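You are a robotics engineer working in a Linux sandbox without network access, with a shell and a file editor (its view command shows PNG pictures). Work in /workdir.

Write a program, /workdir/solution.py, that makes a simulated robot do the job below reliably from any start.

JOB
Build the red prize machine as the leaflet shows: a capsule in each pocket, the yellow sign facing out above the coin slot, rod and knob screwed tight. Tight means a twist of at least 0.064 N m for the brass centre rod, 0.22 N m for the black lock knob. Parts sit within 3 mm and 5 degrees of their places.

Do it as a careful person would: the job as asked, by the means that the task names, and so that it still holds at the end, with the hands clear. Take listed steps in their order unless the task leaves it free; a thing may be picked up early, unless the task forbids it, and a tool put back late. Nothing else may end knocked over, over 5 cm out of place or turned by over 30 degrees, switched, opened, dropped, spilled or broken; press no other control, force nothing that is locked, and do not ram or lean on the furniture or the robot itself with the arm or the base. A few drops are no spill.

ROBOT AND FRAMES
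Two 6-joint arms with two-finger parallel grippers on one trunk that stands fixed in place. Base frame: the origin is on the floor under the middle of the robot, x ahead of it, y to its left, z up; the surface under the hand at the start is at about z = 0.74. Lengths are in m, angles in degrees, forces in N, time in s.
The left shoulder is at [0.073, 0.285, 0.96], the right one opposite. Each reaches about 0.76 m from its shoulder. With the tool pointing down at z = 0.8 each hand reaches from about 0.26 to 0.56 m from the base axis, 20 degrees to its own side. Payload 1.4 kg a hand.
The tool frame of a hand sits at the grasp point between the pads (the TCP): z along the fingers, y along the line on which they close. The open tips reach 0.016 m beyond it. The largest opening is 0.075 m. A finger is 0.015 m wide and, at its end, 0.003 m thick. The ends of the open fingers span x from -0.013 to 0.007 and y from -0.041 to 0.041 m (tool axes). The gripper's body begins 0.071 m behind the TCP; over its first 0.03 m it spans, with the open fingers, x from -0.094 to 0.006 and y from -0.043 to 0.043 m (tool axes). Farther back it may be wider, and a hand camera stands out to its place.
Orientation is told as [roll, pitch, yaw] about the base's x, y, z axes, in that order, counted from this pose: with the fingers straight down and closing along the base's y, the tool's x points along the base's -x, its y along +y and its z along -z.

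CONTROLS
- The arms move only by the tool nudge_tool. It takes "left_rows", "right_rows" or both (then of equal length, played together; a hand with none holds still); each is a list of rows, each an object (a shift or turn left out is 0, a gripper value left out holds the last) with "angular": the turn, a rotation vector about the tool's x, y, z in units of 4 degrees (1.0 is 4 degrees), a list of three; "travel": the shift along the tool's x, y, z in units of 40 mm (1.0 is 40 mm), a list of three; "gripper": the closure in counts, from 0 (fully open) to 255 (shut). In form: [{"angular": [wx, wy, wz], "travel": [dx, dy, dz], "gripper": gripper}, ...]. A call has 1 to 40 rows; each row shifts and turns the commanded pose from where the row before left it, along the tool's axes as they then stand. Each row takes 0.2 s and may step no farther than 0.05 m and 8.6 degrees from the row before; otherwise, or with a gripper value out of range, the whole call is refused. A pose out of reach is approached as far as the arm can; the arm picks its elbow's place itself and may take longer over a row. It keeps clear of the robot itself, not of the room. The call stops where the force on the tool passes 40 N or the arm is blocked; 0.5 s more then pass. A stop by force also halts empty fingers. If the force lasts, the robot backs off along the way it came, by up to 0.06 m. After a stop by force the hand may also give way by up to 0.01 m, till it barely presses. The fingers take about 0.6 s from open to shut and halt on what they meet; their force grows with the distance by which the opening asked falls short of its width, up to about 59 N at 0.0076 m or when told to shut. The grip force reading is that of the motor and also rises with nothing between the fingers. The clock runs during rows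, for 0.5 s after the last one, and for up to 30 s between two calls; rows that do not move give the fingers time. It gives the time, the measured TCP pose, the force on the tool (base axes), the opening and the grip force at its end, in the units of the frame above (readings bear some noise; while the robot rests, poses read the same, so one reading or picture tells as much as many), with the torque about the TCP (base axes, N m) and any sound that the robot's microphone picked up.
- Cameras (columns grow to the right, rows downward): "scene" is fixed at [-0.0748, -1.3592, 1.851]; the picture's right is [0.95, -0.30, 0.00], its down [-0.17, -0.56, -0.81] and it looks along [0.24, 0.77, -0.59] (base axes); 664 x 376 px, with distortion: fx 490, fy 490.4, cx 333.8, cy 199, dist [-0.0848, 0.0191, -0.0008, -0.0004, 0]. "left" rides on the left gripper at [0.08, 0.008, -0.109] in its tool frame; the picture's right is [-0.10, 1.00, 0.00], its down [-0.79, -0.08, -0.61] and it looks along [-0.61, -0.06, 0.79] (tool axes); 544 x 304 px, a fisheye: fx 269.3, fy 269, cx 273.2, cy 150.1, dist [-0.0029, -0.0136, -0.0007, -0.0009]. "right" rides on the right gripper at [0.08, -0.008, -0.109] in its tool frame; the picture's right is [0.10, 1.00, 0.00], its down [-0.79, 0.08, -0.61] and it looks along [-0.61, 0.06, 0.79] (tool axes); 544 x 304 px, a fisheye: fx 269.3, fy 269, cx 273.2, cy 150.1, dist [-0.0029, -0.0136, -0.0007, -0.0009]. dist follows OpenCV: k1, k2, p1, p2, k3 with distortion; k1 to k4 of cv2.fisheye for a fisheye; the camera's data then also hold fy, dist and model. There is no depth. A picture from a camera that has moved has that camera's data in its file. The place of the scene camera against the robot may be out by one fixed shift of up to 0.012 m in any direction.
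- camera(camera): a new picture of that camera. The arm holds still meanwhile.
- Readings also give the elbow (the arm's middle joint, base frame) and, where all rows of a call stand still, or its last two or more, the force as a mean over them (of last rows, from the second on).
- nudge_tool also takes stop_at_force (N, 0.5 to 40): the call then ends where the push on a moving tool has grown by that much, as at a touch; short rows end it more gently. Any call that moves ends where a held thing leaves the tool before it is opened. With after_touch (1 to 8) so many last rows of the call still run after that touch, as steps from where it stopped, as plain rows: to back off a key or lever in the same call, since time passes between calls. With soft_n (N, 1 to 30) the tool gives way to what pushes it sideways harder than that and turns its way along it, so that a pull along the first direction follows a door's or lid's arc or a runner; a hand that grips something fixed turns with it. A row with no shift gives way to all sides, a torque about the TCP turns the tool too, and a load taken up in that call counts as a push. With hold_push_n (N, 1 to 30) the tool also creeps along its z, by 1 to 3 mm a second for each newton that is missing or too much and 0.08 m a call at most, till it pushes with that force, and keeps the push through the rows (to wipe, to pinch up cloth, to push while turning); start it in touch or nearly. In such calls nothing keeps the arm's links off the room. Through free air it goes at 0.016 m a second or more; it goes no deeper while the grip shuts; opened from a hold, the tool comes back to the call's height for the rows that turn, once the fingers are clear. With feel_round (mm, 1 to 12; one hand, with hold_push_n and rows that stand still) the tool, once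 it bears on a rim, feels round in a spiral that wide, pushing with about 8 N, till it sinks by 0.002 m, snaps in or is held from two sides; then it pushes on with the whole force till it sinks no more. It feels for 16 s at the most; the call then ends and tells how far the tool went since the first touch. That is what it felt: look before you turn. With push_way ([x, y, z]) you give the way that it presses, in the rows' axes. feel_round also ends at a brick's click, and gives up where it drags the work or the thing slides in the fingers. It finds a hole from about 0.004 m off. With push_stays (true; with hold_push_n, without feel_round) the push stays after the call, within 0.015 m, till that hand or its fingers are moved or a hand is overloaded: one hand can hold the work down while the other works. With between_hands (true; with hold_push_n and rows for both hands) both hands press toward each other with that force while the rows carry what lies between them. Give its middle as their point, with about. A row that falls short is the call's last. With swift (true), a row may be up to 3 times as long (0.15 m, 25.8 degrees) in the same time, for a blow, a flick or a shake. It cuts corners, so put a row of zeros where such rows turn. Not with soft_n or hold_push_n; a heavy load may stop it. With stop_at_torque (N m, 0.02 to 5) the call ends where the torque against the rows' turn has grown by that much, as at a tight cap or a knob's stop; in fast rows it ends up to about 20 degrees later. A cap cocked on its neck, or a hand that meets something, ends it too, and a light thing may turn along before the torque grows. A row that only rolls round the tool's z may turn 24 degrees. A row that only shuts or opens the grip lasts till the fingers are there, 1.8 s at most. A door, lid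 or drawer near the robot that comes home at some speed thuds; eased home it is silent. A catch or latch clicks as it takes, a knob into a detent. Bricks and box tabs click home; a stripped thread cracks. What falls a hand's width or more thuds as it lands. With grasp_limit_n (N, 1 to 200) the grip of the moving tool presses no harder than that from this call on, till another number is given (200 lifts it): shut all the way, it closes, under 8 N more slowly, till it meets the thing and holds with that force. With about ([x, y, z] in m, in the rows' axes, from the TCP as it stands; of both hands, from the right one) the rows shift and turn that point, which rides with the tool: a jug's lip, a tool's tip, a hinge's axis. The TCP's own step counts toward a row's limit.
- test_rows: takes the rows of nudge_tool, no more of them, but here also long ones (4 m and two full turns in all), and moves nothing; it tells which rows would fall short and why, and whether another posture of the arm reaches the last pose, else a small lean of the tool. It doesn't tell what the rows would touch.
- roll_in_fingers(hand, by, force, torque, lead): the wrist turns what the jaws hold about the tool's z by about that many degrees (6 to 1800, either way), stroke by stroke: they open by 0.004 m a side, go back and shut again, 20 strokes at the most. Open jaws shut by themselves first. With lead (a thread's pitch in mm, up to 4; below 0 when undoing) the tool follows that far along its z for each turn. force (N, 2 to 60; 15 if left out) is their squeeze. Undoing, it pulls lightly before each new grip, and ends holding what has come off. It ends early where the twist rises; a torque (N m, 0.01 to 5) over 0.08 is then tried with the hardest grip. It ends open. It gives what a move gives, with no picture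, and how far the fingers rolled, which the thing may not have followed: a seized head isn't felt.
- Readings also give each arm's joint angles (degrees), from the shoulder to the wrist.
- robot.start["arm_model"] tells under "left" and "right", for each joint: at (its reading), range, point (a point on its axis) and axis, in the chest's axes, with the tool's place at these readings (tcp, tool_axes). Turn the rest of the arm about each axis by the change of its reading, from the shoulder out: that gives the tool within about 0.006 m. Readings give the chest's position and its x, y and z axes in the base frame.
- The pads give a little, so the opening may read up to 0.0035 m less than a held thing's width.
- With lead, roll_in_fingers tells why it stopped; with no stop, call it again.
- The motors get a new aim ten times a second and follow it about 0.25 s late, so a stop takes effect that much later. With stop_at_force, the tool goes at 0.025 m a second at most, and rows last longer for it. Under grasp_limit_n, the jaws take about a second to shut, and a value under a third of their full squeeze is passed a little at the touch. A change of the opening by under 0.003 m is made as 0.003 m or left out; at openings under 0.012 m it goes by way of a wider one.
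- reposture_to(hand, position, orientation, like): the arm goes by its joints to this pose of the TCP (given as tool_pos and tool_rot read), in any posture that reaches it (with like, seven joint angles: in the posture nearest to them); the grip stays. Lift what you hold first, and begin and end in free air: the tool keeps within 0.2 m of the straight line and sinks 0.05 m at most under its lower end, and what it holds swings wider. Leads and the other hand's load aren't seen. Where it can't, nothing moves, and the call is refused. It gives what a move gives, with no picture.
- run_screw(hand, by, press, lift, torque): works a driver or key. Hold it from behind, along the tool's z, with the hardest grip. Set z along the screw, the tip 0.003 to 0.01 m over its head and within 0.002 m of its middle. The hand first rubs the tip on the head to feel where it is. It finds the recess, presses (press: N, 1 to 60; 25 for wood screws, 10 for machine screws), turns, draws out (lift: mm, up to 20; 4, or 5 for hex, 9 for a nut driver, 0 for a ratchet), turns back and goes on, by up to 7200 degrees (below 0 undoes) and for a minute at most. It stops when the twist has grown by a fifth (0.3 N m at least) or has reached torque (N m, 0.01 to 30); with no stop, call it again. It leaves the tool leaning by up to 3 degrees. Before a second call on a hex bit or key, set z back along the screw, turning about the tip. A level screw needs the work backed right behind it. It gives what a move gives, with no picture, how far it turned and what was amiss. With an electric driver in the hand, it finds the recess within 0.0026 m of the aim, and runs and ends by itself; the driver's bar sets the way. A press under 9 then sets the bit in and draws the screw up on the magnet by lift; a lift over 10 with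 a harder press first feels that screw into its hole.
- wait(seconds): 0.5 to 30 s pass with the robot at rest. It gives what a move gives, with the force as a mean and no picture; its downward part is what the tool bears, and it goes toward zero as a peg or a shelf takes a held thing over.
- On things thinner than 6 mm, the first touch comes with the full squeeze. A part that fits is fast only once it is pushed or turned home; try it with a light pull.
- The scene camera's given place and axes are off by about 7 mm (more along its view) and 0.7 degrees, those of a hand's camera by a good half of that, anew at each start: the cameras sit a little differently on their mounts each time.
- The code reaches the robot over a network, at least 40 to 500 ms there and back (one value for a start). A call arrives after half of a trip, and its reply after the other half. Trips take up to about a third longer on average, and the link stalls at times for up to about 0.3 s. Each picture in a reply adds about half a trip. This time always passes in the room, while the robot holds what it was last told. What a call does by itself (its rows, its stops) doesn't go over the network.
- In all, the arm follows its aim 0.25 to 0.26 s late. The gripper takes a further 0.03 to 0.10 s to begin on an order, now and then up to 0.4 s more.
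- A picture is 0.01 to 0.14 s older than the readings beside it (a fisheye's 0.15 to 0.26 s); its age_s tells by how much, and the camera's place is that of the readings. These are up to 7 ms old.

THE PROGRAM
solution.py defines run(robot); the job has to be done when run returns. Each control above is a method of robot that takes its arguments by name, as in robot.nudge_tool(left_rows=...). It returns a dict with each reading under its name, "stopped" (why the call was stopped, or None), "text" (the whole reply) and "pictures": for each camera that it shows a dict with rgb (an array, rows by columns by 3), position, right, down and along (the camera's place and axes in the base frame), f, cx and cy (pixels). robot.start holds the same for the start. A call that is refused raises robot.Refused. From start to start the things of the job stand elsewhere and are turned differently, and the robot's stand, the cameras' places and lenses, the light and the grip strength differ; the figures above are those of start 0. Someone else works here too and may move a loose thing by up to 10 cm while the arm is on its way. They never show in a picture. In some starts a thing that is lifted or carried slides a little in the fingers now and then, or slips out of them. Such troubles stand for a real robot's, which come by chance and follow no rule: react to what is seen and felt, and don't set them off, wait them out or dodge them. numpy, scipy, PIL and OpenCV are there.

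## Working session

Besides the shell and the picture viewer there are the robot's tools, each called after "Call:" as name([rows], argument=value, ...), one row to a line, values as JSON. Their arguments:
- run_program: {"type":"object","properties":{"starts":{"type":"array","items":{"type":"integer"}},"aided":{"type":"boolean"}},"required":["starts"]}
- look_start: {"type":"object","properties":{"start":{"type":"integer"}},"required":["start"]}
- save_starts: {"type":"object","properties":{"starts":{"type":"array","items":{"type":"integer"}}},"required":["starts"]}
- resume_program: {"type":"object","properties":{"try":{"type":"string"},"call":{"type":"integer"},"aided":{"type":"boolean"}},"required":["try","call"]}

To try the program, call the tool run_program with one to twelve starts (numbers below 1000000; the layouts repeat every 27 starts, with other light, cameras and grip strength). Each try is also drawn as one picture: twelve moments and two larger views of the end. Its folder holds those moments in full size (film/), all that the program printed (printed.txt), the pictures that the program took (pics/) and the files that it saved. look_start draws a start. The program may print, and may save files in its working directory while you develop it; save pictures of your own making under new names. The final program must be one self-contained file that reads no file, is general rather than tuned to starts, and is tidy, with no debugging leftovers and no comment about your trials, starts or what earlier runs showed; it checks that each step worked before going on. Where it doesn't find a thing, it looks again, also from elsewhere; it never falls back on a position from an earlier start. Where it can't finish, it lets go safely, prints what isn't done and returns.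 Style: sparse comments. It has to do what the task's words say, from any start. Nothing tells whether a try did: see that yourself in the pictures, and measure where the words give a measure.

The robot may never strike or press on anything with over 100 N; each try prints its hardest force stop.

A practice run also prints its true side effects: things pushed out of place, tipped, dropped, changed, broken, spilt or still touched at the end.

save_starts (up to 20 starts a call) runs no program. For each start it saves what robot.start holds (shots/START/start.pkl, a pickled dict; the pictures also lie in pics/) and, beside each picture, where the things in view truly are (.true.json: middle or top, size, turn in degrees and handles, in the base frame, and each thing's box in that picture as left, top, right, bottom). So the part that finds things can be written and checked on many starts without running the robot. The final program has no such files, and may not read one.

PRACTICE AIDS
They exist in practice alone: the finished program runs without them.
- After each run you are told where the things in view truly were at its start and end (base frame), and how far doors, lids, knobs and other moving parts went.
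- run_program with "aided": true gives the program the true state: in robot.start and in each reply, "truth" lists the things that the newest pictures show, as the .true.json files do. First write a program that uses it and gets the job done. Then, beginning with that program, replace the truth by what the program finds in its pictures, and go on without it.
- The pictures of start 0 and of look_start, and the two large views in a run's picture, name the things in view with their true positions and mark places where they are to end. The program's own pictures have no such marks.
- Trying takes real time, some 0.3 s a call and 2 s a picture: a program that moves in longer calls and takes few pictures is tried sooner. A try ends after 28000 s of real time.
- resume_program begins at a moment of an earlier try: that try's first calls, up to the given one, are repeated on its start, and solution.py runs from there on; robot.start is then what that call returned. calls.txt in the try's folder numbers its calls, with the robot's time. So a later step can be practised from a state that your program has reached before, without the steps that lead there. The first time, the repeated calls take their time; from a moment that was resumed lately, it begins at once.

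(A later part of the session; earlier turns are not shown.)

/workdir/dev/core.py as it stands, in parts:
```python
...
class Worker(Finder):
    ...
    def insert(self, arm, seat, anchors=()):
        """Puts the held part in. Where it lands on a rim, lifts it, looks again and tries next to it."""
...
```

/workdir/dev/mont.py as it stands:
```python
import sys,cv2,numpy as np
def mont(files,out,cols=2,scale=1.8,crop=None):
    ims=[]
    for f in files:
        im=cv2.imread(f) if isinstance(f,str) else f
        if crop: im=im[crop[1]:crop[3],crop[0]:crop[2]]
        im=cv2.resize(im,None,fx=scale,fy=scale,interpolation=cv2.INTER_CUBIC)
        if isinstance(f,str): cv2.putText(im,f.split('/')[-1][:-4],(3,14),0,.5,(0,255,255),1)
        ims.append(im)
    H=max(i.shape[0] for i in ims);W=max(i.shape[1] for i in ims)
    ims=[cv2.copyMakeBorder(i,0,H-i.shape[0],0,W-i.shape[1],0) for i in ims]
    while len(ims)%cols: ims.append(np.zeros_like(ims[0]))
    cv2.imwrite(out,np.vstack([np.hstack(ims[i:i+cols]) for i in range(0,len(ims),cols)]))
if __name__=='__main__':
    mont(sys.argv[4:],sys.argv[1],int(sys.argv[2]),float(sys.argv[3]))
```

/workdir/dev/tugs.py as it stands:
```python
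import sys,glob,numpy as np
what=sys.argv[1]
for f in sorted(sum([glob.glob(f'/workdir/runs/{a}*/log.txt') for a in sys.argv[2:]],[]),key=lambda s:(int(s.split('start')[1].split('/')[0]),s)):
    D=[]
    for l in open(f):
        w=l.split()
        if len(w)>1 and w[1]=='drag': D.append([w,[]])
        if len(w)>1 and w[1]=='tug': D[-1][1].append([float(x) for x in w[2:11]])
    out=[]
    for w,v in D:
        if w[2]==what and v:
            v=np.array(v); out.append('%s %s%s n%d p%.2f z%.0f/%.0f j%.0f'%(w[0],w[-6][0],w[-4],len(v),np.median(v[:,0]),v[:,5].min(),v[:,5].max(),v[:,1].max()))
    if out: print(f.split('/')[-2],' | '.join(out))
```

Call:
run_program(starts=[77,78,79,93,95,96,99,82,84,85,87,90], aided=true)

```text
start 77: the program ran to its end; ended at 2255 s after 936 calls; force stops 0; side effects: none; picture: runs/032_start77/film.png
truly, at the start (base frame, m): prize machine base middle [0.346, 0.043, 0.791], turned -105.0 degrees; pocket wheel middle [0.551, 0.088, 0.758], turned 99.0 degrees; yellow capsule middle [0.347, 0.319, 0.76], turned -106.0 degrees; yellow capsule middle [0.334, 0.274, 0.76], turned -106.0 degrees; yellow capsule middle [0.321, 0.229, 0.76], turned -106.0 degrees; yellow capsule middle [0.307, 0.184, 0.76], turned -106.0 degrees; corner post middle [0.309, -0.086, 0.807], turned -85.0 degrees; corner post middle [0.312, -0.122, 0.807], turned -85.0 degrees; corner post middle [0.315, -0.158, 0.807], turned -85.0 degrees; corner post middle [0.317, -0.194, 0.807], turned -85.0 degrees; sign pane middle [0.414, -0.217, 0.795], turned -77.0 degrees; plain pane middle [0.449, -0.208, 0.795], turned -77.0 degrees; plain pane middle [0.484, -0.2, 0.795], turned -77.0 degrees; plain pane middle [0.519, -0.192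, 0.795], turned -77.0 degrees; prize machine lid middle [0.551, 0.403, 0.754], turned -32.0 degrees; brass centre rod middle [0.32, -0.23, 0.811], turned -85.0 degrees
truly, at the end (base frame, m): prize machine base middle [0.343, 0.039, 0.791], turned -176.0 degrees; pocket wheel middle [0.344, 0.028, 0.85], turned 94.0 degrees; yellow capsule middle [0.316, 0.026, 0.848], turned -117.0 degrees; yellow capsule middle [0.347, -0.002, 0.848], turned -117.0 degrees; yellow capsule middle [0.342, 0.057, 0.848], turned -117.0 degrees; yellow capsule middle [0.374, 0.029, 0.848], turned -29.0 degrees; corner post middle [0.291, -0.032, 0.87], turned -86.0 degrees; corner post middle [0.405, -0.025, 0.87], turned -87.0 degrees; corner post middle [0.284, 0.081, 0.87], turned -87.0 degrees; corner post middle [0.398, 0.089, 0.87], turned -86.0 degrees; sign pane middle [0.341, 0.085, 0.882], turned -176.0 degrees; plain pane middle [0.401, 0.032, 0.882], turned -86.0 degrees; plain pane middle [0.287, 0.024, 0.882], turned -86.0 degrees; plain pane middle [0.347, -0.029, 0.882], turned 4.0 degrees; prize machine lid middle [0.345, 0.028, 0.94], turned -87.0 degrees; brass centre rod middle [0.344, 0.028, 0.901], turned 71.0 degrees
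[ck clear_away call 936 t=2255 cpu=182]

start 78: the program ran to its end; ended at 2426 s after 952 calls; force stops 0; side effects: none; picture: runs/032_start78/film.png
truly, at the start (base frame, m): prize machine base middle [0.366, 0.006, 0.791], turned -82.0 degrees; pocket wheel middle [0.328, 0.208, 0.758], turned -26.0 degrees; yellow capsule middle [0.534, 0.29, 0.76], turned -118.0 degrees; yellow capsule middle [0.512, 0.249, 0.76], turned -118.0 degrees; yellow capsule middle [0.489, 0.207, 0.76], turned -118.0 degrees; yellow capsule middle [0.467, 0.166, 0.76], turned -118.0 degrees; corner post middle [0.368, -0.124, 0.807], turned -107.0 degrees; corner post middle [0.358, -0.158, 0.807], turned -107.0 degrees; corner post middle [0.348, -0.193, 0.807], turned -107.0 degrees; corner post middle [0.337, -0.227, 0.807], turned -107.0 degrees; sign pane middle [0.515, -0.175, 0.795], turned -69.0 degrees; plain pane middle [0.548, -0.162, 0.795], turned -69.0 degrees; plain pane middle [0.582, -0.149, 0.795], turned -69.0 degrees; plain pane middle [0.615, -0.136, 0.795], turned -69.0 degrees; prize machine lid middle [0.505, 0.484, 0.754], turned -60.0 degrees; brass centre rod middle [0.327, -0.262, 0.811], turned -107.0 degrees
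truly, at the end (base frame, m): prize machine base middle [0.363, 0.012, 0.791], turned 88.0 degrees; pocket wheel middle [0.352, 0.012, 0.85], turned -2.0 degrees; yellow capsule middle [0.353, 0.041, 0.848], turned -149.0 degrees; yellow capsule middle [0.323, 0.012, 0.848], turned -151.0 degrees; yellow capsule middle [0.35, -0.018, 0.848], turned -120.0 degrees; yellow capsule middle [0.381, 0.012, 0.848], turned -122.0 degrees; corner post middle [0.292, -0.043, 0.87], turned -92.0 degrees; corner post middle [0.406, -0.047, 0.87], turned 178.0 degrees; corner post middle [0.297, 0.071, 0.87], turned -92.0 degrees; corner post middle [0.411, 0.067, 0.87], turned -92.0 degrees; sign pane middle [0.409, 0.01, 0.882], turned 88.0 degrees; plain pane middle [0.349, -0.044, 0.882], turned -2.0 degrees; plain pane middle [0.295, 0.015, 0.882], turned 87.0 degrees; plain pane middle [0.353, 0.069, 0.882], turned -2.0 degrees; prize machine lid middle [0.351, 0.012, 0.94], turned 178.0 degrees; brass centre rod middle [0.352, 0.012, 0.901], turned 63.0 degrees
[ck clear_away call 952 t=2426 cpu=170]

start 79: the program ran to its end; ended at 2404 s after 972 calls; force stops 0; side effects: none; picture: runs/032_start79/film.png
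truly, at the start (base frame, m): prize machine base middle [0.504, -0.094, 0.791], turned 73.0 degrees; pocket wheel middle [0.508, 0.075, 0.758], turned 84.0 degrees; yellow capsule middle [0.301, 0.147, 0.76], turned -93.0 degrees; yellow capsule middle [0.299, 0.1, 0.76], turned -93.0 degrees; yellow capsule middle [0.297, 0.054, 0.76], turned -93.0 degrees; yellow capsule middle [0.295, 0.007, 0.76], turned -93.0 degrees; corner post middle [0.375, -0.235, 0.807], turned -97.0 degrees; corner post middle [0.37, -0.271, 0.807], turned -97.0 degrees; corner post middle [0.366, -0.306, 0.807], turned -97.0 degrees; corner post middle [0.361, -0.342, 0.807], turned -97.0 degrees; sign pane middle [0.55, -0.291, 0.795], turned -104.0 degrees; plain pane middle [0.585, -0.3, 0.795], turned -104.0 degrees; plain pane middle [0.62, -0.309, 0.795], turned -104.0 degrees; plain pane middle [0.655, -0.318, 0.795], turned -104.0 degrees; prize machine lid middle [0.541, 0.245, 0.754], turned -16.0 degrees; brass centre rod middle [0.357, -0.378, 0.811], turned -97.0 degrees
truly, at the end (base frame, m): prize machine base middle [0.405, -0.09, 0.791], turned 167.0 degrees; pocket wheel middle [0.403, -0.1, 0.85], turned 77.0 degrees; yellow capsule middle [0.375, -0.093, 0.848], turned -163.0 degrees; yellow capsule middle [0.397, -0.129, 0.848], turned -103.0 degrees; yellow capsule middle [0.432, -0.106, 0.848], turned -103.0 degrees; yellow capsule middle [0.41, -0.07, 0.848], turned -103.0 degrees; corner post middle [0.334, -0.143, 0.87], turned -103.0 degrees; corner post middle [0.36, -0.032, 0.87], turned 77.0 degrees; corner post middle [0.445, -0.169, 0.87], turned -13.0 degrees; corner post middle [0.471, -0.058, 0.87], turned -13.0 degrees; sign pane middle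 [0.416, -0.045, 0.882], turned 166.0 degrees; plain pane middle [0.347, -0.087, 0.882], turned -103.0 degrees; plain pane middle [0.39, -0.155, 0.882], turned 167.0 degrees; plain pane middle [0.458, -0.113, 0.882], turned -103.0 degrees; prize machine lid middle [0.403, -0.101, 0.94], turned -103.0 degrees; brass centre rod middle [0.403, -0.1, 0.901], turned 49.0 degrees
[ck clear_away call 972 t=2404 cpu=170]

start 93: the program ran to its end; ended at 2245 s after 916 calls; force stops 0; side effects: none; picture: runs/032_start93/film.png
truly, at the start (base frame, m): prize machine base middle [0.703, -0.099, 0.791], turned 89.0 degrees; pocket wheel middle [0.49, -0.103, 0.758], turned -31.0 degrees; yellow capsule middle [0.508, 0.186, 0.76], turned -78.0 degrees; yellow capsule middle [0.518, 0.14, 0.76], turned -78.0 degrees; yellow capsule middle [0.528, 0.094, 0.76], turned -78.0 degrees; yellow capsule middle [0.538, 0.048, 0.76], turned -78.0 degrees; corner post middle [0.487, -0.227, 0.807], turned -99.0 degrees; corner post middle [0.481, -0.262, 0.807], turned -99.0 degrees; corner post middle [0.475, -0.298, 0.807], turned -99.0 degrees; corner post middle [0.47, -0.334, 0.807], turned -99.0 degrees; sign pane middle [0.664, -0.292, 0.795], turned -85.0 degrees; plain pane middle [0.7, -0.289, 0.795], turned -85.0 degrees; plain pane middle [0.736, -0.286, 0.795], turned -85.0 degrees; plain pane middle [0.772, -0.283, 0.795], turned -85.0 degrees; prize machine lid middle [0.699, 0.236, 0.754], turned -31.0 degrees; brass centre rod middle [0.464, -0.369, 0.811], turned -99.0 degrees
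truly, at the end (base frame, m): prize machine base middle [0.512, -0.116, 0.791], turned 79.0 degrees; pocket wheel middle [0.501, -0.114, 0.85], turned -10.0 degrees; yellow capsule middle [0.497, -0.144, 0.848], turned -68.0 degrees; yellow capsule middle [0.472, -0.108, 0.848], turned -131.0 degrees; yellow capsule middle [0.508, -0.085, 0.848], turned -42.0 degrees; yellow capsule middle [0.531, -0.119, 0.848], turned -131.0 degrees; corner post middle [0.435, -0.159, 0.87], turned -101.0 degrees; corner post middle [0.457, -0.047, 0.87], turned -101.0 degrees; corner post middle [0.547, -0.181, 0.87], turned -11.0 degrees; corner post middle [0.569, -0.069, 0.87], turned 169.0 degrees; sign pane middle [0.611, -0.489, 0.795], turned 39.0 degrees; plain pane middle [0.513, -0.058, 0.882], turned -11.0 degrees; plain pane middle [0.446, -0.104, 0.882], turned 79.0 degrees; plain pane middle [0.491, -0.17, 0.882], turned -11.0 degrees; prize machine lid middle [0.699, 0.236, 0.754], turned -31.0 degrees; brass centre rod middle [0.502, -0.114, 0.901], turned -95.0 degrees
<run_path>.Trouble: the sign pane is not under the hand

start 95: the program ran to its end; ended at 2349 s after 895 calls; force stops 0; side effects: none; picture: runs/032_start95/film.png
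truly, at the start (base frame, m): prize machine base middle [0.408, -0.048, 0.791], turned -91.0 degrees; pocket wheel middle [0.445, 0.115, 0.758], turned -100.0 degrees; yellow capsule middle [0.317, 0.261, 0.76], turned -96.0 degrees; yellow capsule middle [0.312, 0.215, 0.76], turned -96.0 degrees; yellow capsule middle [0.307, 0.168, 0.76], turned -96.0 degrees; yellow capsule middle [0.302, 0.121, 0.76], turned -96.0 degrees; corner post middle [0.281, -0.223, 0.807], turned -73.0 degrees; corner post middle [0.291, -0.257, 0.807], turned -73.0 degrees; corner post middle [0.301, -0.292, 0.807], turned -73.0 degrees; corner post middle [0.311, -0.326, 0.807], turned -73.0 degrees; sign pane middle [0.452, -0.32, 0.795], turned -76.0 degrees; plain pane middle [0.487, -0.311, 0.795], turned -76.0 degrees; plain pane middle [0.522, -0.303, 0.795], turned -76.0 degrees; plain pane middle [0.557, -0.294, 0.795], turned -76.0 degrees; prize machine lid middle [0.488, 0.294, 0.754], turned -69.0 degrees; brass centre rod middle [0.322, -0.361, 0.811], turned -73.0 degrees
truly, at the end (base frame, m): prize machine base middle [0.389, -0.086, 0.791], turned -13.0 degrees; pocket wheel middle [0.392, -0.075, 0.85], turned 167.0 degrees; yellow capsule middle [0.386, -0.105, 0.848], turned 108.0 degrees; yellow capsule middle [0.364, -0.068, 0.848], turned -162.0 degrees; yellow capsule middle [0.421, -0.083, 0.848], turned 168.0 degrees; yellow capsule middle [0.398, -0.046, 0.848], turned -135.0 degrees; corner post middle [0.323, -0.117, 0.87], turned -103.0 degrees; corner post middle [0.434, -0.144, 0.87], turned -13.0 degrees; corner post middle [0.349, -0.006, 0.87], turned 77.0 degrees; corner post middle [0.46, -0.033, 0.87], turned 77.0 degrees; sign pane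 middle [0.379, -0.13, 0.882], turned -13.0 degrees; plain pane middle [0.404, -0.02, 0.882], turned -14.0 degrees; plain pane middle [0.447, -0.088, 0.882], turned 77.0 degrees; plain pane middle [0.336, -0.062, 0.882], turned 76.0 degrees; prize machine lid middle [0.391, -0.075, 0.94], turned 167.0 degrees; brass centre rod middle [0.392, -0.075, 0.901], turned 51.0 degrees
[ck clear_away call 895 t=2348 cpu=146]

start 96: the program ran to its end; ended at 2606 s after 1082 calls; force stops 0; side effects: none; picture: runs/032_start96/film.png
truly, at the start (base frame, m): prize machine base middle [0.482, 0.081, 0.791], turned 172.0 degrees; pocket wheel middle [0.584, 0.27, 0.758], turned -168.0 degrees; yellow capsule middle [0.435, 0.399, 0.76], turned -95.0 degrees; yellow capsule middle [0.431, 0.352, 0.76], turned -95.0 degrees; yellow capsule middle [0.427, 0.305, 0.76], turned -95.0 degrees; yellow capsule middle [0.423, 0.258, 0.76], turned -95.0 degrees; corner post middle [0.442, -0.082, 0.807], turned -124.0 degrees; corner post middle [0.422, -0.111, 0.807], turned -124.0 degrees; corner post middle [0.401, -0.141, 0.807], turned -124.0 degrees; corner post middle [0.381, -0.171, 0.807], turned -124.0 degrees; sign pane middle [0.574, -0.165, 0.795], turned -78.0 degrees; plain pane middle [0.609, -0.158, 0.795], turned -78.0 degrees; plain pane middle [0.644, -0.15, 0.795], turned -78.0 degrees; plain pane middle [0.68, -0.142, 0.795], turned -78.0 degrees; prize machine lid middle [0.58, 0.445, 0.754], turned 177.0 degrees; brass centre rod middle [0.361, -0.2, 0.811], turned -124.0 degrees
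truly, at the end (base frame, m): prize machine base middle [0.404, 0.056, 0.791], turned -177.0 degrees; pocket wheel middle [0.405, 0.046, 0.85], turned 93.0 degrees; yellow capsule middle [0.402, 0.075, 0.848], turned -117.0 degrees; yellow capsule middle [0.406, 0.015, 0.848], turned -116.0 degrees; yellow capsule middle [0.434, 0.046, 0.848], turned -87.0 degrees; corner post middle [0.35, -0.014, 0.87], turned -87.0 degrees; corner post middle [0.345, 0.1, 0.87], turned -88.0 degrees; corner post middle [0.464, -0.009, 0.87], turned -177.0 degrees; corner post middle [0.459, 0.105, 0.87], turned -177.0 degrees; sign pane middle [0.402, 0.102, 0.882], turned -177.0 degrees; plain pane middle [0.461, 0.047, 0.882], turned 92.0 degrees; plain pane middle [0.347, 0.042, 0.882], turned 93.0 degrees; plain pane middle [0.407, -0.011, 0.882], turned 3.0 degrees; prize machine lid middle [0.404, 0.045, 0.94], turned 93.0 degrees; brass centre rod middle [0.405, 0.045, 0.901], turned -82.0 degrees; black lock knob middle [0.405, 0.045, 0.963], turned -169.0 degrees
[ck clear_away call 1082 t=2606 cpu=186]

start 99: the program ran to its end; ended at 2508 s after 964 calls; force stops 0; side effects: none; picture: runs/032_start99/film.png
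truly, at the start (base frame, m): prize machine base middle [0.452, -0.007, 0.791], turned 75.0 degrees; pocket wheel middle [0.654, -0.029, 0.758], turned 76.0 degrees; yellow capsule middle [0.441, 0.265, 0.76], turned -116.0 degrees; yellow capsule middle [0.42, 0.222, 0.76], turned -116.0 degrees; yellow capsule middle [0.4, 0.18, 0.76], turned -116.0 degrees; yellow capsule middle [0.38, 0.138, 0.76], turned -116.0 degrees; corner post middle [0.438, -0.18, 0.807], turned -89.0 degrees; corner post middle [0.439, -0.216, 0.807], turned -89.0 degrees; corner post middle [0.44, -0.252, 0.807], turned -89.0 degrees; corner post middle [0.441, -0.288, 0.807], turned -89.0 degrees; sign pane middle [0.582, -0.18, 0.795], turned -118.0 degrees; plain pane middle [0.614, -0.197, 0.795], turned -118.0 degrees; plain pane middle [0.645, -0.214, 0.795], turned -118.0 degrees; plain pane middle [0.677, -0.231, 0.795], turned -118.0 degrees; prize machine lid middle [0.619, 0.421, 0.754], turned -74.0 degrees; brass centre rod middle [0.441, -0.324, 0.811], turned -89.0 degrees
truly, at the end (base frame, m): prize machine base middle [0.413, -0.048, 0.791], turned 175.0 degrees; pocket wheel middle [0.412, -0.059, 0.85], turned 86.0 degrees; yellow capsule middle [0.441, -0.062, 0.848], turned 148.0 degrees; yellow capsule middle [0.41, -0.088, 0.848], turned 119.0 degrees; yellow capsule middle [0.415, -0.03, 0.848], turned -125.0 degrees; corner post middle [0.35, -0.111, 0.87], turned -95.0 degrees; corner post middle [0.359, 0.002, 0.87], turned -94.0 degrees; corner post middle [0.464, -0.121, 0.87], turned -5.0 degrees; corner post middle [0.473, -0.007, 0.87], turned -94.0 degrees; sign pane middle [0.416, -0.002, 0.882], turned 175.0 degrees; plain pane middle [0.469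, -0.064, 0.882], turned -95.0 degrees; plain pane middle [0.406, -0.116, 0.882], turned 175.0 degrees; plain pane middle [0.355, -0.054, 0.882], turned -95.0 degrees; prize machine lid middle [0.412, -0.059, 0.94], turned -95.0 degrees; brass centre rod middle [0.412, -0.059, 0.901], turned 61.0 degrees; black lock knob middle [0.412, -0.059, 0.963], turned -177.0 degrees
[ck clear_away call 964 t=2508 cpu=131]

start 82: the program ran to its end; ended at 2584 s after 912 calls; force stops 0; side effects: none; picture: runs/032_start82/film.png
truly, at the start (base frame, m): prize machine base middle [0.391, -0.11, 0.791], turned 49.0 degrees; pocket wheel middle [0.505, 0.151, 0.758], turned 2.0 degrees; yellow capsule middle [0.323, 0.197, 0.76], turned -85.0 degrees; yellow capsule middle [0.327, 0.15, 0.76], turned -85.0 degrees; yellow capsule middle [0.331, 0.103, 0.76], turned -85.0 degrees; yellow capsule middle [0.336, 0.056, 0.76], turned -85.0 degrees; corner post middle [0.384, -0.274, 0.807], turned -94.0 degrees; corner post middle [0.382, -0.31, 0.807], turned -94.0 degrees; corner post middle [0.379, -0.346, 0.807], turned -94.0 degrees; corner post middle [0.377, -0.382, 0.807], turned -94.0 degrees; sign pane middle [0.56, -0.207, 0.795], turned -117.0 degrees; plain pane middle [0.592, -0.224, 0.795], turned -117.0 degrees; plain pane middle [0.624, -0.24, 0.795], turned -117.0 degrees; plain pane middle [0.657, -0.256, 0.795], turned -117.0 degrees; prize machine lid middle [0.576, 0.305, 0.754], turned -172.0 degrees; brass centre rod middle [0.374, -0.417, 0.811], turned -94.0 degrees
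truly, at the end (base frame, m): prize machine base middle [0.39, -0.089, 0.791], turned 166.0 degrees; pocket wheel middle [0.387, -0.099, 0.85], turned -104.0 degrees; yellow capsule middle [0.359, -0.092, 0.848], turned -164.0 degrees; yellow capsule middle [0.38, -0.128, 0.848], turned -73.0 degrees; yellow capsule middle [0.416, -0.106, 0.848], turned -135.0 degrees; yellow capsule middle [0.394, -0.07, 0.848], turned -103.0 degrees; corner post middle [0.318, -0.141, 0.87], turned -14.0 degrees; corner post middle [0.345, -0.03, 0.87], turned 76.0 degrees; corner post middle [0.429, -0.168, 0.87], turned -14.0 degrees; corner post middle [0.456, -0.057, 0.87], turned -14.0 degrees; sign pane middle [0.401, -0.044, 0.882], turned 166.0 degrees; plain pane middle [0.442, -0.113, 0.882], turned -104.0 degrees; plain pane middle [0.373, -0.154, 0.882], turned 166.0 degrees; plain pane middle [0.332, -0.086, 0.882], turned -104.0 degrees; prize machine lid middle [0.388, -0.1, 0.94], turned 76.0 degrees; brass centre rod middle [0.387, -0.099, 0.901], turned 78.0 degrees
[ck clear_away call 912 t=2584 cpu=144]

start 84: the program ran to its end; ended at 2395 s after 959 calls; force stops 0; side effects: none; picture: runs/032_start84/film.png
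truly, at the start (base frame, m): prize machine base middle [0.403, -0.092, 0.791], turned -97.0 degrees; pocket wheel middle [0.621, 0.01, 0.758], turned -91.0 degrees; yellow capsule middle [0.456, 0.256, 0.76], turned -106.0 degrees; yellow capsule middle [0.443, 0.211, 0.76], turned -106.0 degrees; yellow capsule middle [0.43, 0.166, 0.76], turned -106.0 degrees; yellow capsule middle [0.417, 0.12, 0.76], turned -106.0 degrees; corner post middle [0.418, -0.243, 0.807], turned -92.0 degrees; corner post middle [0.417, -0.279, 0.807], turned -92.0 degrees; corner post middle [0.416, -0.315, 0.807], turned -92.0 degrees; corner post middle [0.415, -0.351, 0.807], turned -92.0 degrees; sign pane middle [0.6, -0.289, 0.795], turned -119.0 degrees; plain pane middle [0.631, -0.306, 0.795], turned -119.0 degrees; plain pane middle [0.663, -0.324, 0.795], turned -119.0 degrees; plain pane middle [0.694, -0.342, 0.795], turned -119.0 degrees; prize machine lid middle [0.611, 0.262, 0.754], turned 15.0 degrees; brass centre rod middle [0.413, -0.387, 0.811], turned -92.0 degrees
truly, at the end (base frame, m): prize machine base middle [0.403, -0.092, 0.791], turned -97.0 degrees; pocket wheel middle [0.414, -0.093, 0.85], turned -96.0 degrees; yellow capsule middle [0.411, -0.123, 0.848], turned 113.0 degrees; yellow capsule middle [0.444, -0.097, 0.848], turned 173.0 degrees; yellow capsule middle [0.417, -0.064, 0.848], turned -97.0 degrees; corner post middle [0.351, -0.143, 0.87], turned -96.0 degrees; corner post middle [0.364, -0.03, 0.87], turned 83.0 degrees; corner post middle [0.464, -0.156, 0.87], turned -7.0 degrees; corner post middle [0.477, -0.043, 0.87], turned -7.0 degrees; sign pane middle [0.358, -0.086, 0.882], turned -97.0 degrees; plain pane middle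 [0.407, -0.15, 0.882], turned 174.0 degrees; plain pane middle [0.42, -0.037, 0.882], turned 173.0 degrees; plain pane middle [0.471, -0.099, 0.882], turned -96.0 degrees; prize machine lid middle [0.415, -0.094, 0.94], turned -7.0 degrees; brass centre rod middle [0.414, -0.093, 0.901], turned 58.0 degrees; black lock knob middle [0.414, -0.093, 0.963], turned 37.0 degrees
[ck clear_away call 959 t=2395 cpu=118]

start 85: the program ran to its end; ended at 2723 s after 903 calls; force stops 0; side effects: none; picture: runs/032_start85/film.png
truly, at the start (base frame, m): prize machine base middle [0.341, 0.001, 0.791], turned 174.0 degrees; pocket wheel middle [0.578, 0.12, 0.758], turned -56.0 degrees; yellow capsule middle [0.414, 0.301, 0.76], turned -109.0 degrees; yellow capsule middle [0.399, 0.257, 0.76], turned -109.0 degrees; yellow capsule middle [0.383, 0.212, 0.76], turned -109.0 degrees; yellow capsule middle [0.367, 0.168, 0.76], turned -109.0 degrees; corner post middle [0.323, -0.167, 0.807], turned -65.0 degrees; corner post middle [0.338, -0.199, 0.807], turned -65.0 degrees; corner post middle [0.353, -0.232, 0.807], turned -65.0 degrees; corner post middle [0.368, -0.265, 0.807], turned -65.0 degrees; sign pane middle [0.492, -0.233, 0.795], turned -94.0 degrees; plain pane middle [0.528, -0.236, 0.795], turned -94.0 degrees; plain pane middle [0.564, -0.239, 0.795], turned -94.0 degrees; plain pane middle [0.6, -0.242, 0.795], turned -94.0 degrees; prize machine lid middle [0.542, 0.45, 0.754], turned -27.0 degrees; brass centre rod middle [0.383, -0.297, 0.811], turned -65.0 degrees
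truly, at the end (base frame, m): prize machine base middle [0.341, 0.001, 0.791], turned 174.0 degrees; pocket wheel middle [0.34, -0.01, 0.85], turned -6.0 degrees; yellow capsule middle [0.344, 0.019, 0.848], turned -128.0 degrees; yellow capsule middle [0.311, -0.007, 0.848], turned -125.0 degrees; yellow capsule middle [0.337, -0.039, 0.848], turned -126.0 degrees; yellow capsule middle [0.37, -0.013, 0.848], turned -96.0 degrees; corner post middle [0.277, -0.06, 0.87], turned -6.0 degrees; corner post middle [0.39, -0.073, 0.87], turned -7.0 degrees; corner post middle [0.29, 0.053, 0.87], turned 84.0 degrees; corner post middle [0.403, 0.04, 0.87], turned 83.0 degrees; sign pane middle [0.347, 0.047, 0.882], turned 173.0 degrees; plain pane middle [0.397, -0.016, 0.882], turned -96.0 degrees; plain pane middle [0.334, -0.066, 0.882], turned 174.0 degrees; plain pane middle [0.283, -0.003, 0.882], turned -96.0 degrees; prize machine lid middle [0.339, -0.01, 0.94], turned -97.0 degrees; brass centre rod middle [0.34, -0.01, 0.901], turned 87.0 degrees
[ck clear_away call 903 t=2723 cpu=164]

start 87: the program ran to its end; ended at 2204 s after 882 calls; force stops 0; side effects: none; picture: runs/032_start87/film.png
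truly, at the start (base frame, m): prize machine base middle [0.427, -0.046, 0.791], turned -175.0 degrees; pocket wheel middle [0.598, -0.034, 0.758], turned -171.0 degrees; yellow capsule middle [0.372, 0.234, 0.76], turned -110.0 degrees; yellow capsule middle [0.356, 0.189, 0.76], turned -110.0 degrees; yellow capsule middle [0.339, 0.145, 0.76], turned -110.0 degrees; yellow capsule middle [0.323, 0.101, 0.76], turned -110.0 degrees; corner post middle [0.324, -0.203, 0.807], turned -56.0 degrees; corner post middle [0.344, -0.233, 0.807], turned -56.0 degrees; corner post middle [0.364, -0.263, 0.807], turned -56.0 degrees; corner post middle [0.385, -0.293, 0.807], turned -56.0 degrees; sign pane middle [0.61, -0.222, 0.795], turned -116.0 degrees; plain pane middle [0.642, -0.238, 0.795], turned -116.0 degrees; plain pane middle [0.674, -0.254, 0.795], turned -116.0 degrees; plain pane middle [0.706, -0.27, 0.795], turned -116.0 degrees; prize machine lid middle [0.548, 0.36, 0.754], turned 140.0 degrees; brass centre rod middle [0.405, -0.323, 0.811], turned -56.0 degrees
truly, at the end (base frame, m): prize machine base middle [0.382, -0.05, 0.791], turned 173.0 degrees; pocket wheel middle [0.38, -0.061, 0.85], turned -99.0 degrees; yellow capsule middle [0.374, -0.091, 0.848], turned -91.0 degrees; yellow capsule middle [0.351, -0.056, 0.848], turned -126.0 degrees; yellow capsule middle [0.409, -0.065, 0.848], turned 175.0 degrees; yellow capsule middle [0.384, -0.032, 0.848], turned -155.0 degrees; corner post middle [0.317, -0.111, 0.87], turned -7.0 degrees; corner post middle [0.331, 0.002, 0.87], turned 83.0 degrees; corner post middle [0.43, -0.125, 0.87], turned -7.0 degrees; corner post middle [0.444, -0.012, 0.87], turned -7.0 degrees; sign pane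 middle [0.387, -0.005, 0.882], turned 173.0 degrees; plain pane middle [0.373, -0.118, 0.882], turned 173.0 degrees; plain pane middle [0.324, -0.054, 0.882], turned -97.0 degrees; plain pane middle [0.437, -0.068, 0.882], turned -97.0 degrees; prize machine lid middle [0.381, -0.061, 0.94], turned 83.0 degrees; brass centre rod middle [0.38, -0.061, 0.901], turned 88.0 degrees
[ck clear_away call 882 t=2204 cpu=142]

start 90: the program ran to its end; ended at 2596 s after 927 calls; force stops 0; side effects: none; picture: runs/032_start90/film.png
truly, at the start (base frame, m): prize machine base middle [0.426, -0.018, 0.791], turned 56.0 degrees; pocket wheel middle [0.564, 0.162, 0.758], turned -78.0 degrees; yellow capsule middle [0.377, 0.309, 0.76], turned -106.0 degrees; yellow capsule middle [0.364, 0.264, 0.76], turned -106.0 degrees; yellow capsule middle [0.351, 0.219, 0.76], turned -106.0 degrees; yellow capsule middle [0.338, 0.173, 0.76], turned -106.0 degrees; corner post middle [0.299, -0.176, 0.807], turned -87.0 degrees; corner post middle [0.301, -0.212, 0.807], turned -87.0 degrees; corner post middle [0.303, -0.248, 0.807], turned -87.0 degrees; corner post middle [0.304, -0.284, 0.807], turned -87.0 degrees; sign pane middle [0.412, -0.265, 0.795], turned -117.0 degrees; plain pane middle [0.444, -0.281, 0.795], turned -117.0 degrees; plain pane middle [0.476, -0.297, 0.795], turned -117.0 degrees; plain pane middle [0.508, -0.314, 0.795], turned -117.0 degrees; prize machine lid middle [0.541, 0.319, 0.754], turned 169.0 degrees; brass centre rod middle [0.306, -0.32, 0.811], turned -87.0 degrees
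truly, at the end (base frame, m): prize machine base middle [0.36, -0.024, 0.791], turned 176.0 degrees; pocket wheel middle [0.359, -0.035, 0.85], turned -94.0 degrees; yellow capsule middle [0.33, -0.032, 0.848], turned -126.0 degrees; yellow capsule middle [0.362, -0.006, 0.848], turned -129.0 degrees; yellow capsule middle [0.357, -0.064, 0.848], turned 119.0 degrees; yellow capsule middle [0.389, -0.038, 0.848], turned 175.0 degrees; corner post middle [0.298, -0.088, 0.87], turned -94.0 degrees; corner post middle [0.411, -0.097, 0.87], turned -5.0 degrees; corner post middle [0.306, 0.026, 0.87], turned 86.0 degrees; corner post middle [0.42, 0.017, 0.87], turned 85.0 degrees; sign pane middle [0.364, 0.022, 0.882], turned 176.0 degrees; plain pane middle [0.416, -0.04, 0.882], turned -95.0 degrees; plain pane middle [0.355, -0.092, 0.882], turned 175.0 degrees; plain pane middle [0.302, -0.031, 0.882], turned -94.0 degrees; prize machine lid middle [0.358, -0.036, 0.94], turned 85.0 degrees; brass centre rod middle [0.359, -0.035, 0.901], turned 86.0 degrees
[ck clear_away call 927 t=2596 cpu=165]
```

```bash
cd /workdir; for d in runs/032_*; do echo "== $d: $(grep -c trouble $d/log.txt) troubles"; grep "trouble" $d/log.txt | cut -d' ' -f3- | sort | uniq -c | head -5; grep "left the tool\|leant on\|thud\|crack\|blocked\|out of reach" $d/log.txt | cut -c1-130 | head -4; awk '/ck capsules/{f=1} /ck rod/{f=0} f&&/stroke/{a=b;b=$3} END{printf "rod %s %s; ",a,b}' $d/log.txt; awk '/ck lid/{f=1} f&&/stroke/{a=b;b=$3} f&&/inspect knob/{c=$0} END{print "knob",a,b,c}' $d/log.txt; done
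```

```text
== runs/032_start77: 2 troubles
      1 the capsule is not under the hand
      1 the capsule tray is not to be seen
  #73 nudge_tool stopped in row 2 (left hand): the held thing left the tool
rod 2168.5 2172.3; knob 2204.9 2220.0 #931 inspect knob 0.69/66 1.00/10 -0.2 0.6 1.0 0.1 0.5 0.0
== runs/032_start78: 1 troubles
      1 the capsule tray is not to be seen
  #83 nudge_tool stopped in row 2 (left hand): the held thing left the tool
rod 2162.3 2167.6; knob 2196.2 2213.1 #947 inspect knob 0.74/71 0.77/43 0.6 0.0 0.6 0.2 0.1 0.0
== runs/032_start79: 0 troubles
  #88 nudge_tool stopped in row 1 (right hand): the held thing left the tool
rod 2157.4 2164.6; knob 2195.8 2210.7 #967 inspect knob 0.86/91 0.98/13 -0.2 0.4 0.4 0.2 -0.0 0.0
== runs/032_start82: 0 troubles
rod 2159.8 2166.1; knob 2196.6 2204.6 #907 inspect knob 0.74/71 0.00/0 1.0 0.7 0.9 -0.4 -0.1 -0.0
== runs/032_start84: 0 troubles
  #937 nudge_tool stopped in row 8 (right hand): the held thing left the tool
rod 2164.4 2167.0; knob 2264.1 2279.3 #954 inspect knob 0.91/89 0.59/52 0.6 0.1 0.7 -0.2 0.2 0.0 err -0.0 -0.5 -1.0 tilt 0
== runs/032_start85: 1 troubles
      1 the capsule tray is not to be seen
rod 2165.9 2168.6; knob 2203.4 2218.2 #898 inspect knob 0.86/83 0.66/65 0.3 0.6 0.9 0.0 0.0 -0.0 err -0.1 0.7 -1.2 tilt 0
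== runs/032_start87: 0 troubles
rod 2163.1 2167.5; knob 2201.4 2227.5 #877 inspect knob 0.79/77 0.62/57 0.5 -0.0 0.7 0.2 0.3 -0.0 err 0.1 0.9 -0.9 tilt 0
== runs/032_start90: 0 troubles
rod 2152.0 2159.6; knob 2198.8 2209.2 #922 inspect knob 0.88/87 0.75/46 0.2 -1.0 0.9 0.1 -0.1 0.0
== runs/032_start93: 5 troubles
      5 the sign pane is not under the hand
rod 2176.9 2182.4; knob   
== runs/032_start95: 0 troubles
rod 2157.3 2163.5; knob 2200.0 2204.9 #890 inspect knob 0.81/86 0.96/15 0.0 -0.0 0.7 0.3 0.0 0.0
== runs/032_start96: 0 troubles
rod 2156.5 2163.6; knob 2206.9 2209.3 #1077 inspect knob 0.93/90 0.77/75 0.4 -0.5 0.7 0.3 -0.1 -0.0 err -0.3 0.6 -0.9 tilt 0
== runs/032_start99: 0 troubles
rod 2154.8 2159.1; knob 2192.2 2202.5 #959 inspect knob 0.90/87 0.69/67 0.0 -0.3 0.1 -0.0 -0.0 0.0
```

```bash
cd /workdir && awk '/ck posts/{f=1} f' runs/032_start93/log.txt | grep -v " tug \| low \| wide \| hover \| slip " | cut -c1-150 | head -120
```

```text
[ck posts call 632 t=1602 cpu=98]
#635 holder pane rack 0.89/155
#635 confirm sign pane 0.79/160 err -0.9 -0.0 0.0 tilt 3
#635 drag pane rack right tilt 70: 1 of 13
#638 holder pane rack 0.00/0
#638 confirm sign pane 0.82/107 err -1.4 -0.9 -0.0 tilt 3
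#648 holder pane rack 0.83/188
#648 confirm sign pane 0.86/172 err -1.3 -2.0 -0.0 tilt 6
#648 drag pane rack right tilt 60: 2 of 13
#651 holder pane rack 0.57/8
#651 confirm sign pane 0.75/27 err -1.6 -1.2 -0.1 tilt 6
#665 holder pane rack 0.81/181
#665 confirm sign pane 0.86/172 err -0.1 -0.1 -0.0 tilt 6
#665 drag pane rack right tilt 40: 1 of 11
#670 holder pane rack 0.70/71
#670 confirm sign pane 0.83/126 err -1.2 -0.4 -0.0 tilt 6
#680 holder pane rack 0.71/141
#680 confirm sign pane 0.78/156 err -1.2 -1.7 -0.0 tilt 6
#680 drag pane rack right tilt 40: 13 of 13
#683 holder pane rack 0.63/51
#683 confirm sign pane 0.99/78 err -0.7 -0.3 0.0 tilt 6
#722 holder pane rack 0.81/178
#722 confirm sign pane 0.87/176 err -1.1 -1.7 -0.0 tilt 6
#722 drag pane rack right tilt 50: 11 of 11
#725 holder pane rack 0.71/69
#725 confirm sign pane 0.87/79 err -0.7 -0.7 -0.0 tilt 6
#752 holder pane rack 0.77/198
#752 confirm sign pane 0.89/99 err -1.3 -1.2 -0.0 tilt 6
#754 holder pane rack 0.86/216
#754 confirm pane 0.88/123 err 1.1 -0.7 -0.0 tilt 6
#754 fetch pane right tilt 20
#760 holder pane rack 0.79/93
#760 confirm pane 0.93/93 err 0.7 0.6 -0.0 tilt 6
#795 inspect pane 0.95/76 0.69/76 -0.5 0.6 -0.0 -0.4 0.1 -0.1 err -0.0 0.0 0.0 tilt 0
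#798 holder pane rack 0.86/171
#798 confirm pane 0.96/78 err 1.0 0.5 -0.0 tilt 6
#798 fetch pane right tilt 30
#802 holder pane rack 0.78/87
#802 confirm pane 0.79/71 err -0.4 0.7 -0.0 tilt 6
#837 inspect pane 0.90/72 0.68/104 0.7 -0.4 0.3 -0.2 -0.1 0.0 err 0.6 -0.1 -0.3 tilt 0
#840 holder pane rack 0.83/199
#840 confirm pane 0.78/108 err 1.0 0.8 0.0 tilt 1
#840 fetch pane right tilt 40
#843 holder pane rack 0.87/88
#843 confirm pane 0.82/73 err -1.1 0.4 0.0 tilt 1
#879 inspect pane 0.79/63 0.82/112 -0.6 0.7 -0.1 -0.1 0.1 -0.0 err 0.1 -0.6 0.1 tilt 0
#882 holder pane rack 0.88/226
#882 confirm sign pane 0.81/162 err 3.3 -0.7 0.1 tilt 6
#884 holder pane rack 0.84/209
#884 confirm sign pane 0.92/102 err 2.2 -2.0 -0.0 tilt 6
#884 fetch sign pane right tilt 60
#887 holder pane rack 0.90/92
#887 confirm sign pane 0.80/13 err 1.4 -2.1 -0.0 tilt 6
#887 trouble the sign pane is not under the hand
#889 holder pane rack 0.84/185
#889 confirm sign pane 0.94/77 err -0.8 -1.2 -0.0 tilt 6
#891 holder pane rack 0.88/208
#891 confirm sign pane 0.89/98 err 1.8 -2.3 -0.0 tilt 6
#891 fetch sign pane right tilt 60
#895 holder pane rack 0.92/92
#895 confirm sign pane 0.65/12 err 2.1 -2.2 0.0 tilt 6
#895 trouble the sign pane is not under the hand
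#897 holder pane rack 0.83/203
#897 confirm sign pane 0.93/104 err 0.0 -1.9 -0.0 tilt 6
#899 holder pane rack 0.90/192
#899 confirm sign pane 0.70/97 err -0.6 -0.5 0.0 tilt 6
#899 fetch sign pane right tilt 70
#902 holder pane rack 0.94/42
#902 confirm sign pane 0.63/8 err -0.6 -0.6 -0.0 tilt 6
#902 trouble the sign pane is not under the hand
#904 holder pane rack 0.93/243
#904 confirm sign pane 0.92/127 err -1.1 -0.2 0.0 tilt 6
#906 holder pane rack 0.95/235
#906 confirm sign pane 0.82/92 err -0.4 -0.9 0.0 tilt 6
#906 fetch sign pane right tilt 70
#909 holder pane rack 0.94/48
#909 confirm sign pane 0.78/9 err -0.1 -0.6 0.1 tilt 6
#909 trouble the sign pane is not under the hand
#911 holder pane rack 0.92/227
#911 confirm sign pane 0.94/104 err -1.3 -1.0 -0.0 tilt 6
#913 holder pane rack 0.95/233
#913 confirm sign pane 0.90/100 err -1.5 -1.3 -0.0 tilt 6
#913 fetch sign pane right tilt 60
#916 holder pane rack 0.92/91
#916 confirm sign pane 0.83/14 err -1.0 -1.9 -0.0 tilt 6
#916 trouble the sign pane is not under the hand
Traceback (most recent call last):
  File "solution.py", line 2239, in panes
    self.mount(self.every(SIGN)[0], WALLS[:1])
    ~~~~~~~~~~^^^^^^^^^^^^^^^^^^^^^^^^^^^^^^^^
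  File "solution.py", line 2162, in mount
    arm, seat = self.take(part, [shift(z=THREAD[part.shape]) @ part.seat] if threaded else seats)
                ~~~~~~~~~^^^^^^^^^^^^^^^^^^^^^^^^^^^^^^^^^^^^^^^^^^^^^^^^^^^^^^^^^^^^^^^^^^^^^^^^
  File "solution.py", line 1694, in take
    self.grip(arm, part, hold, KINDS[part.shape].gape)
    ~~~~~~~~~^^^^^^^^^^^^^^^^^^^^^^^^^^^^^^^^^^^^^^^^^
  File "solution.py", line 1659, in grip
    raise Trouble(f"the {part.name} is not under the hand")
<run_path>.Trouble: the sign pane is not under the hand
```

```bash
cd /workdir && ls runs/032_start93/film; python3 -c "
import sys; sys.path.insert(0,'dev')
from mont import mont
import cv2,glob
F=sorted(glob.glob('runs/032_start93/film/*'))
ims=[cv2.resize(cv2.imread(f),(880,498)) for f in (F[0],F[11])]+[cv2.resize(cv2.imread('runs/032_start93/f%04d_confirm.jpg'%n),(880,498)) for n in (882,887)]
mont(ims,'/tmp/a.jpg',2,1)
"; python3 dev/tugs.py pane 032_start93 | cut -c1-300; cat dev/g4.py
```

```text
00_0s.png
01_57s.png
02_136s.png
03_220s.png
04_351s.png
05_541s.png
06_753s.png
07_988s.png
08_1220s.png
09_1516s.png
10_1864s.png
11_2245s.png
032_start93 #648 r60: n2 p0.52 z1/1 j6 | #680 r40: n28 p0.52 z1/2 j7 | #722 r50: n18 p0.49 z-2/-0 j7
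exec(open('/workdir/dev/lay.py').read().split("if __name__")[0])
ims=[]
def tl(c): return '--' if c is None else '%d'%round(lean(c[1]@DOWN)/DEG)
def flop(r,rack):
    for b in r.riders(rack):
        s=np.sign(rack.pose[:2,1]@(rack.pos-r.right.foot)[:2]); b.seat=b.slot@frame(about(0,-6*DEG*s))
def haul(r,rack,sign,pane,seats,out):
    for k in range(8):
        w=r.rack_way(pane,r.base.pose@WALLS[0],r.choose(pane,seats))
        if len(w)==1: break
        h=r.handhold(rack,sign,w)
        if h: rack.pose=nudged(w[h[2]-1],RNG.normal(0,1,6)*[.002,.002,0,0,0,1.5*DEG]); out.append('[%s %d/%d]'%(tl(h),h[2],len(w)))
        else:
            turning = math.copysign(DEG, wrap(heading(w[-1]) - heading(w[0])))
            for t in (10,20,30,-10,-20,-30,40,-40):
                h=r.handhold(rack,sign,w[:1],t*turning)
                if h: rack.pose=nudged(rack.pose,np.r_[0,0,0,0,0,t*turning*.8],(sign.pose@h[1])[:3,3]); out.append('[%s tw%d]'%(tl(h),t)); break
            else: out.append('NOHOLD'); return
        flop(r,rack)
    d=twist_between(r.home,rack.pose)*MMDEG
    if k: out.append('(%.0fmm %.0f)'%(np.hypot(*d[:2]),d[5]))
RNG=np.random.default_rng(0)
for n in (map(int,sys.argv[1:]) if sys.argv[1:] else range(27)):
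    r=Fake(n); P=r.P; rack=P['grack'][0]; home=rack.pose; t=time.time(); old=[Body(BASE,r.base.pose),Body(PANE_RACK,home)]; sign=P['sign'][0]
    for b in old: b.name='new'
    for b in r.riders(rack): b.slot=b.seat
    r.home=home; b0=r.base.pose; wb=r.base_way(0); hb=r.handhold(r.base,r.base,wb); r.base.pose=wb[-1]; e=twist_between(b0,wb[-1])*MMDEG; t=time.time()-t
    block=[b.name for b in r.room.bodies if b.shape in PORTABLE and min(b.distance(apply(T,BASE.foot)+UP*.005).min() for T in wb)<.008]
    out=[]
    for b in P['wheel']+P['lid']*('lid' in block)+P['knob']*('knob' in block): r.room.bodies.remove(b)
    for b in P['capsule']: out.append(tl(r.choose(b,[yawed(b,(POCKET,0,DECK)) for b in ANY_WAY]))); r.room.bodies.remove(b)
    out.append('r'+tl(r.choose(P['rod'][0],[yawed(a, UP * (DECK + 0.0095)) for a in ANY_WAY]))); r.room.bodies.remove(P['rod'][0])
    for b,(x,y) in zip(P['post'],CORNERS):
        c=r.choose(b,[yawed(a,(x,y,DECK-.024)) for a in QUARTERS]); out.append(tl(c)); b.holder=r.base; b.seat=shift(x,y,DECK-.024)
    out.append('|'); free=[1,2,3]
    for b in P['plain'][::-1]:
        seats=[WALLS[i]@yawed(a) for i in free for a in (0,math.pi)]
        if len(free)==3 or not r.choose(b,seats): haul(r,rack,sign,b,seats,out)
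        if len(free)==3: ims.append(draw(r,n,old))
        c=r.choose(b,seats); out.append(tl(c))
        if c: b.holder=r.base; b.seat=c[2]; free=[i for i in free if np.linalg.norm(WALLS[i][:3,3]-c[2][:3,3])>.01]
        else: r.room.bodies.remove(b); free=free[1:]
    haul(r,rack,sign,sign,WALLS[:1],out)
    out.append('s'+tl(r.choose(sign,WALLS[:1])))
    print(n,'base %.0fmm %.0f'%(np.hypot(*e[:2]),e[5]),'r %.2f %.2f'%tuple(np.linalg.norm((r.base.pos-a.foot)[:2]) for a in r.arms),'[%s %s %d/%d]'%(hb[0].name[0],tl(hb),hb[2],len(wb)) if hb else 'NOHOLD',*block,*out,flush=True)
ims+=[np.full((250,350,3),255,np.uint8)]*(-len(ims)%5)
cv2.imwrite('/tmp/lay.png',np.vstack([np.hstack(ims[i:i+5]) for i in range(0,len(ims),5)]))
```

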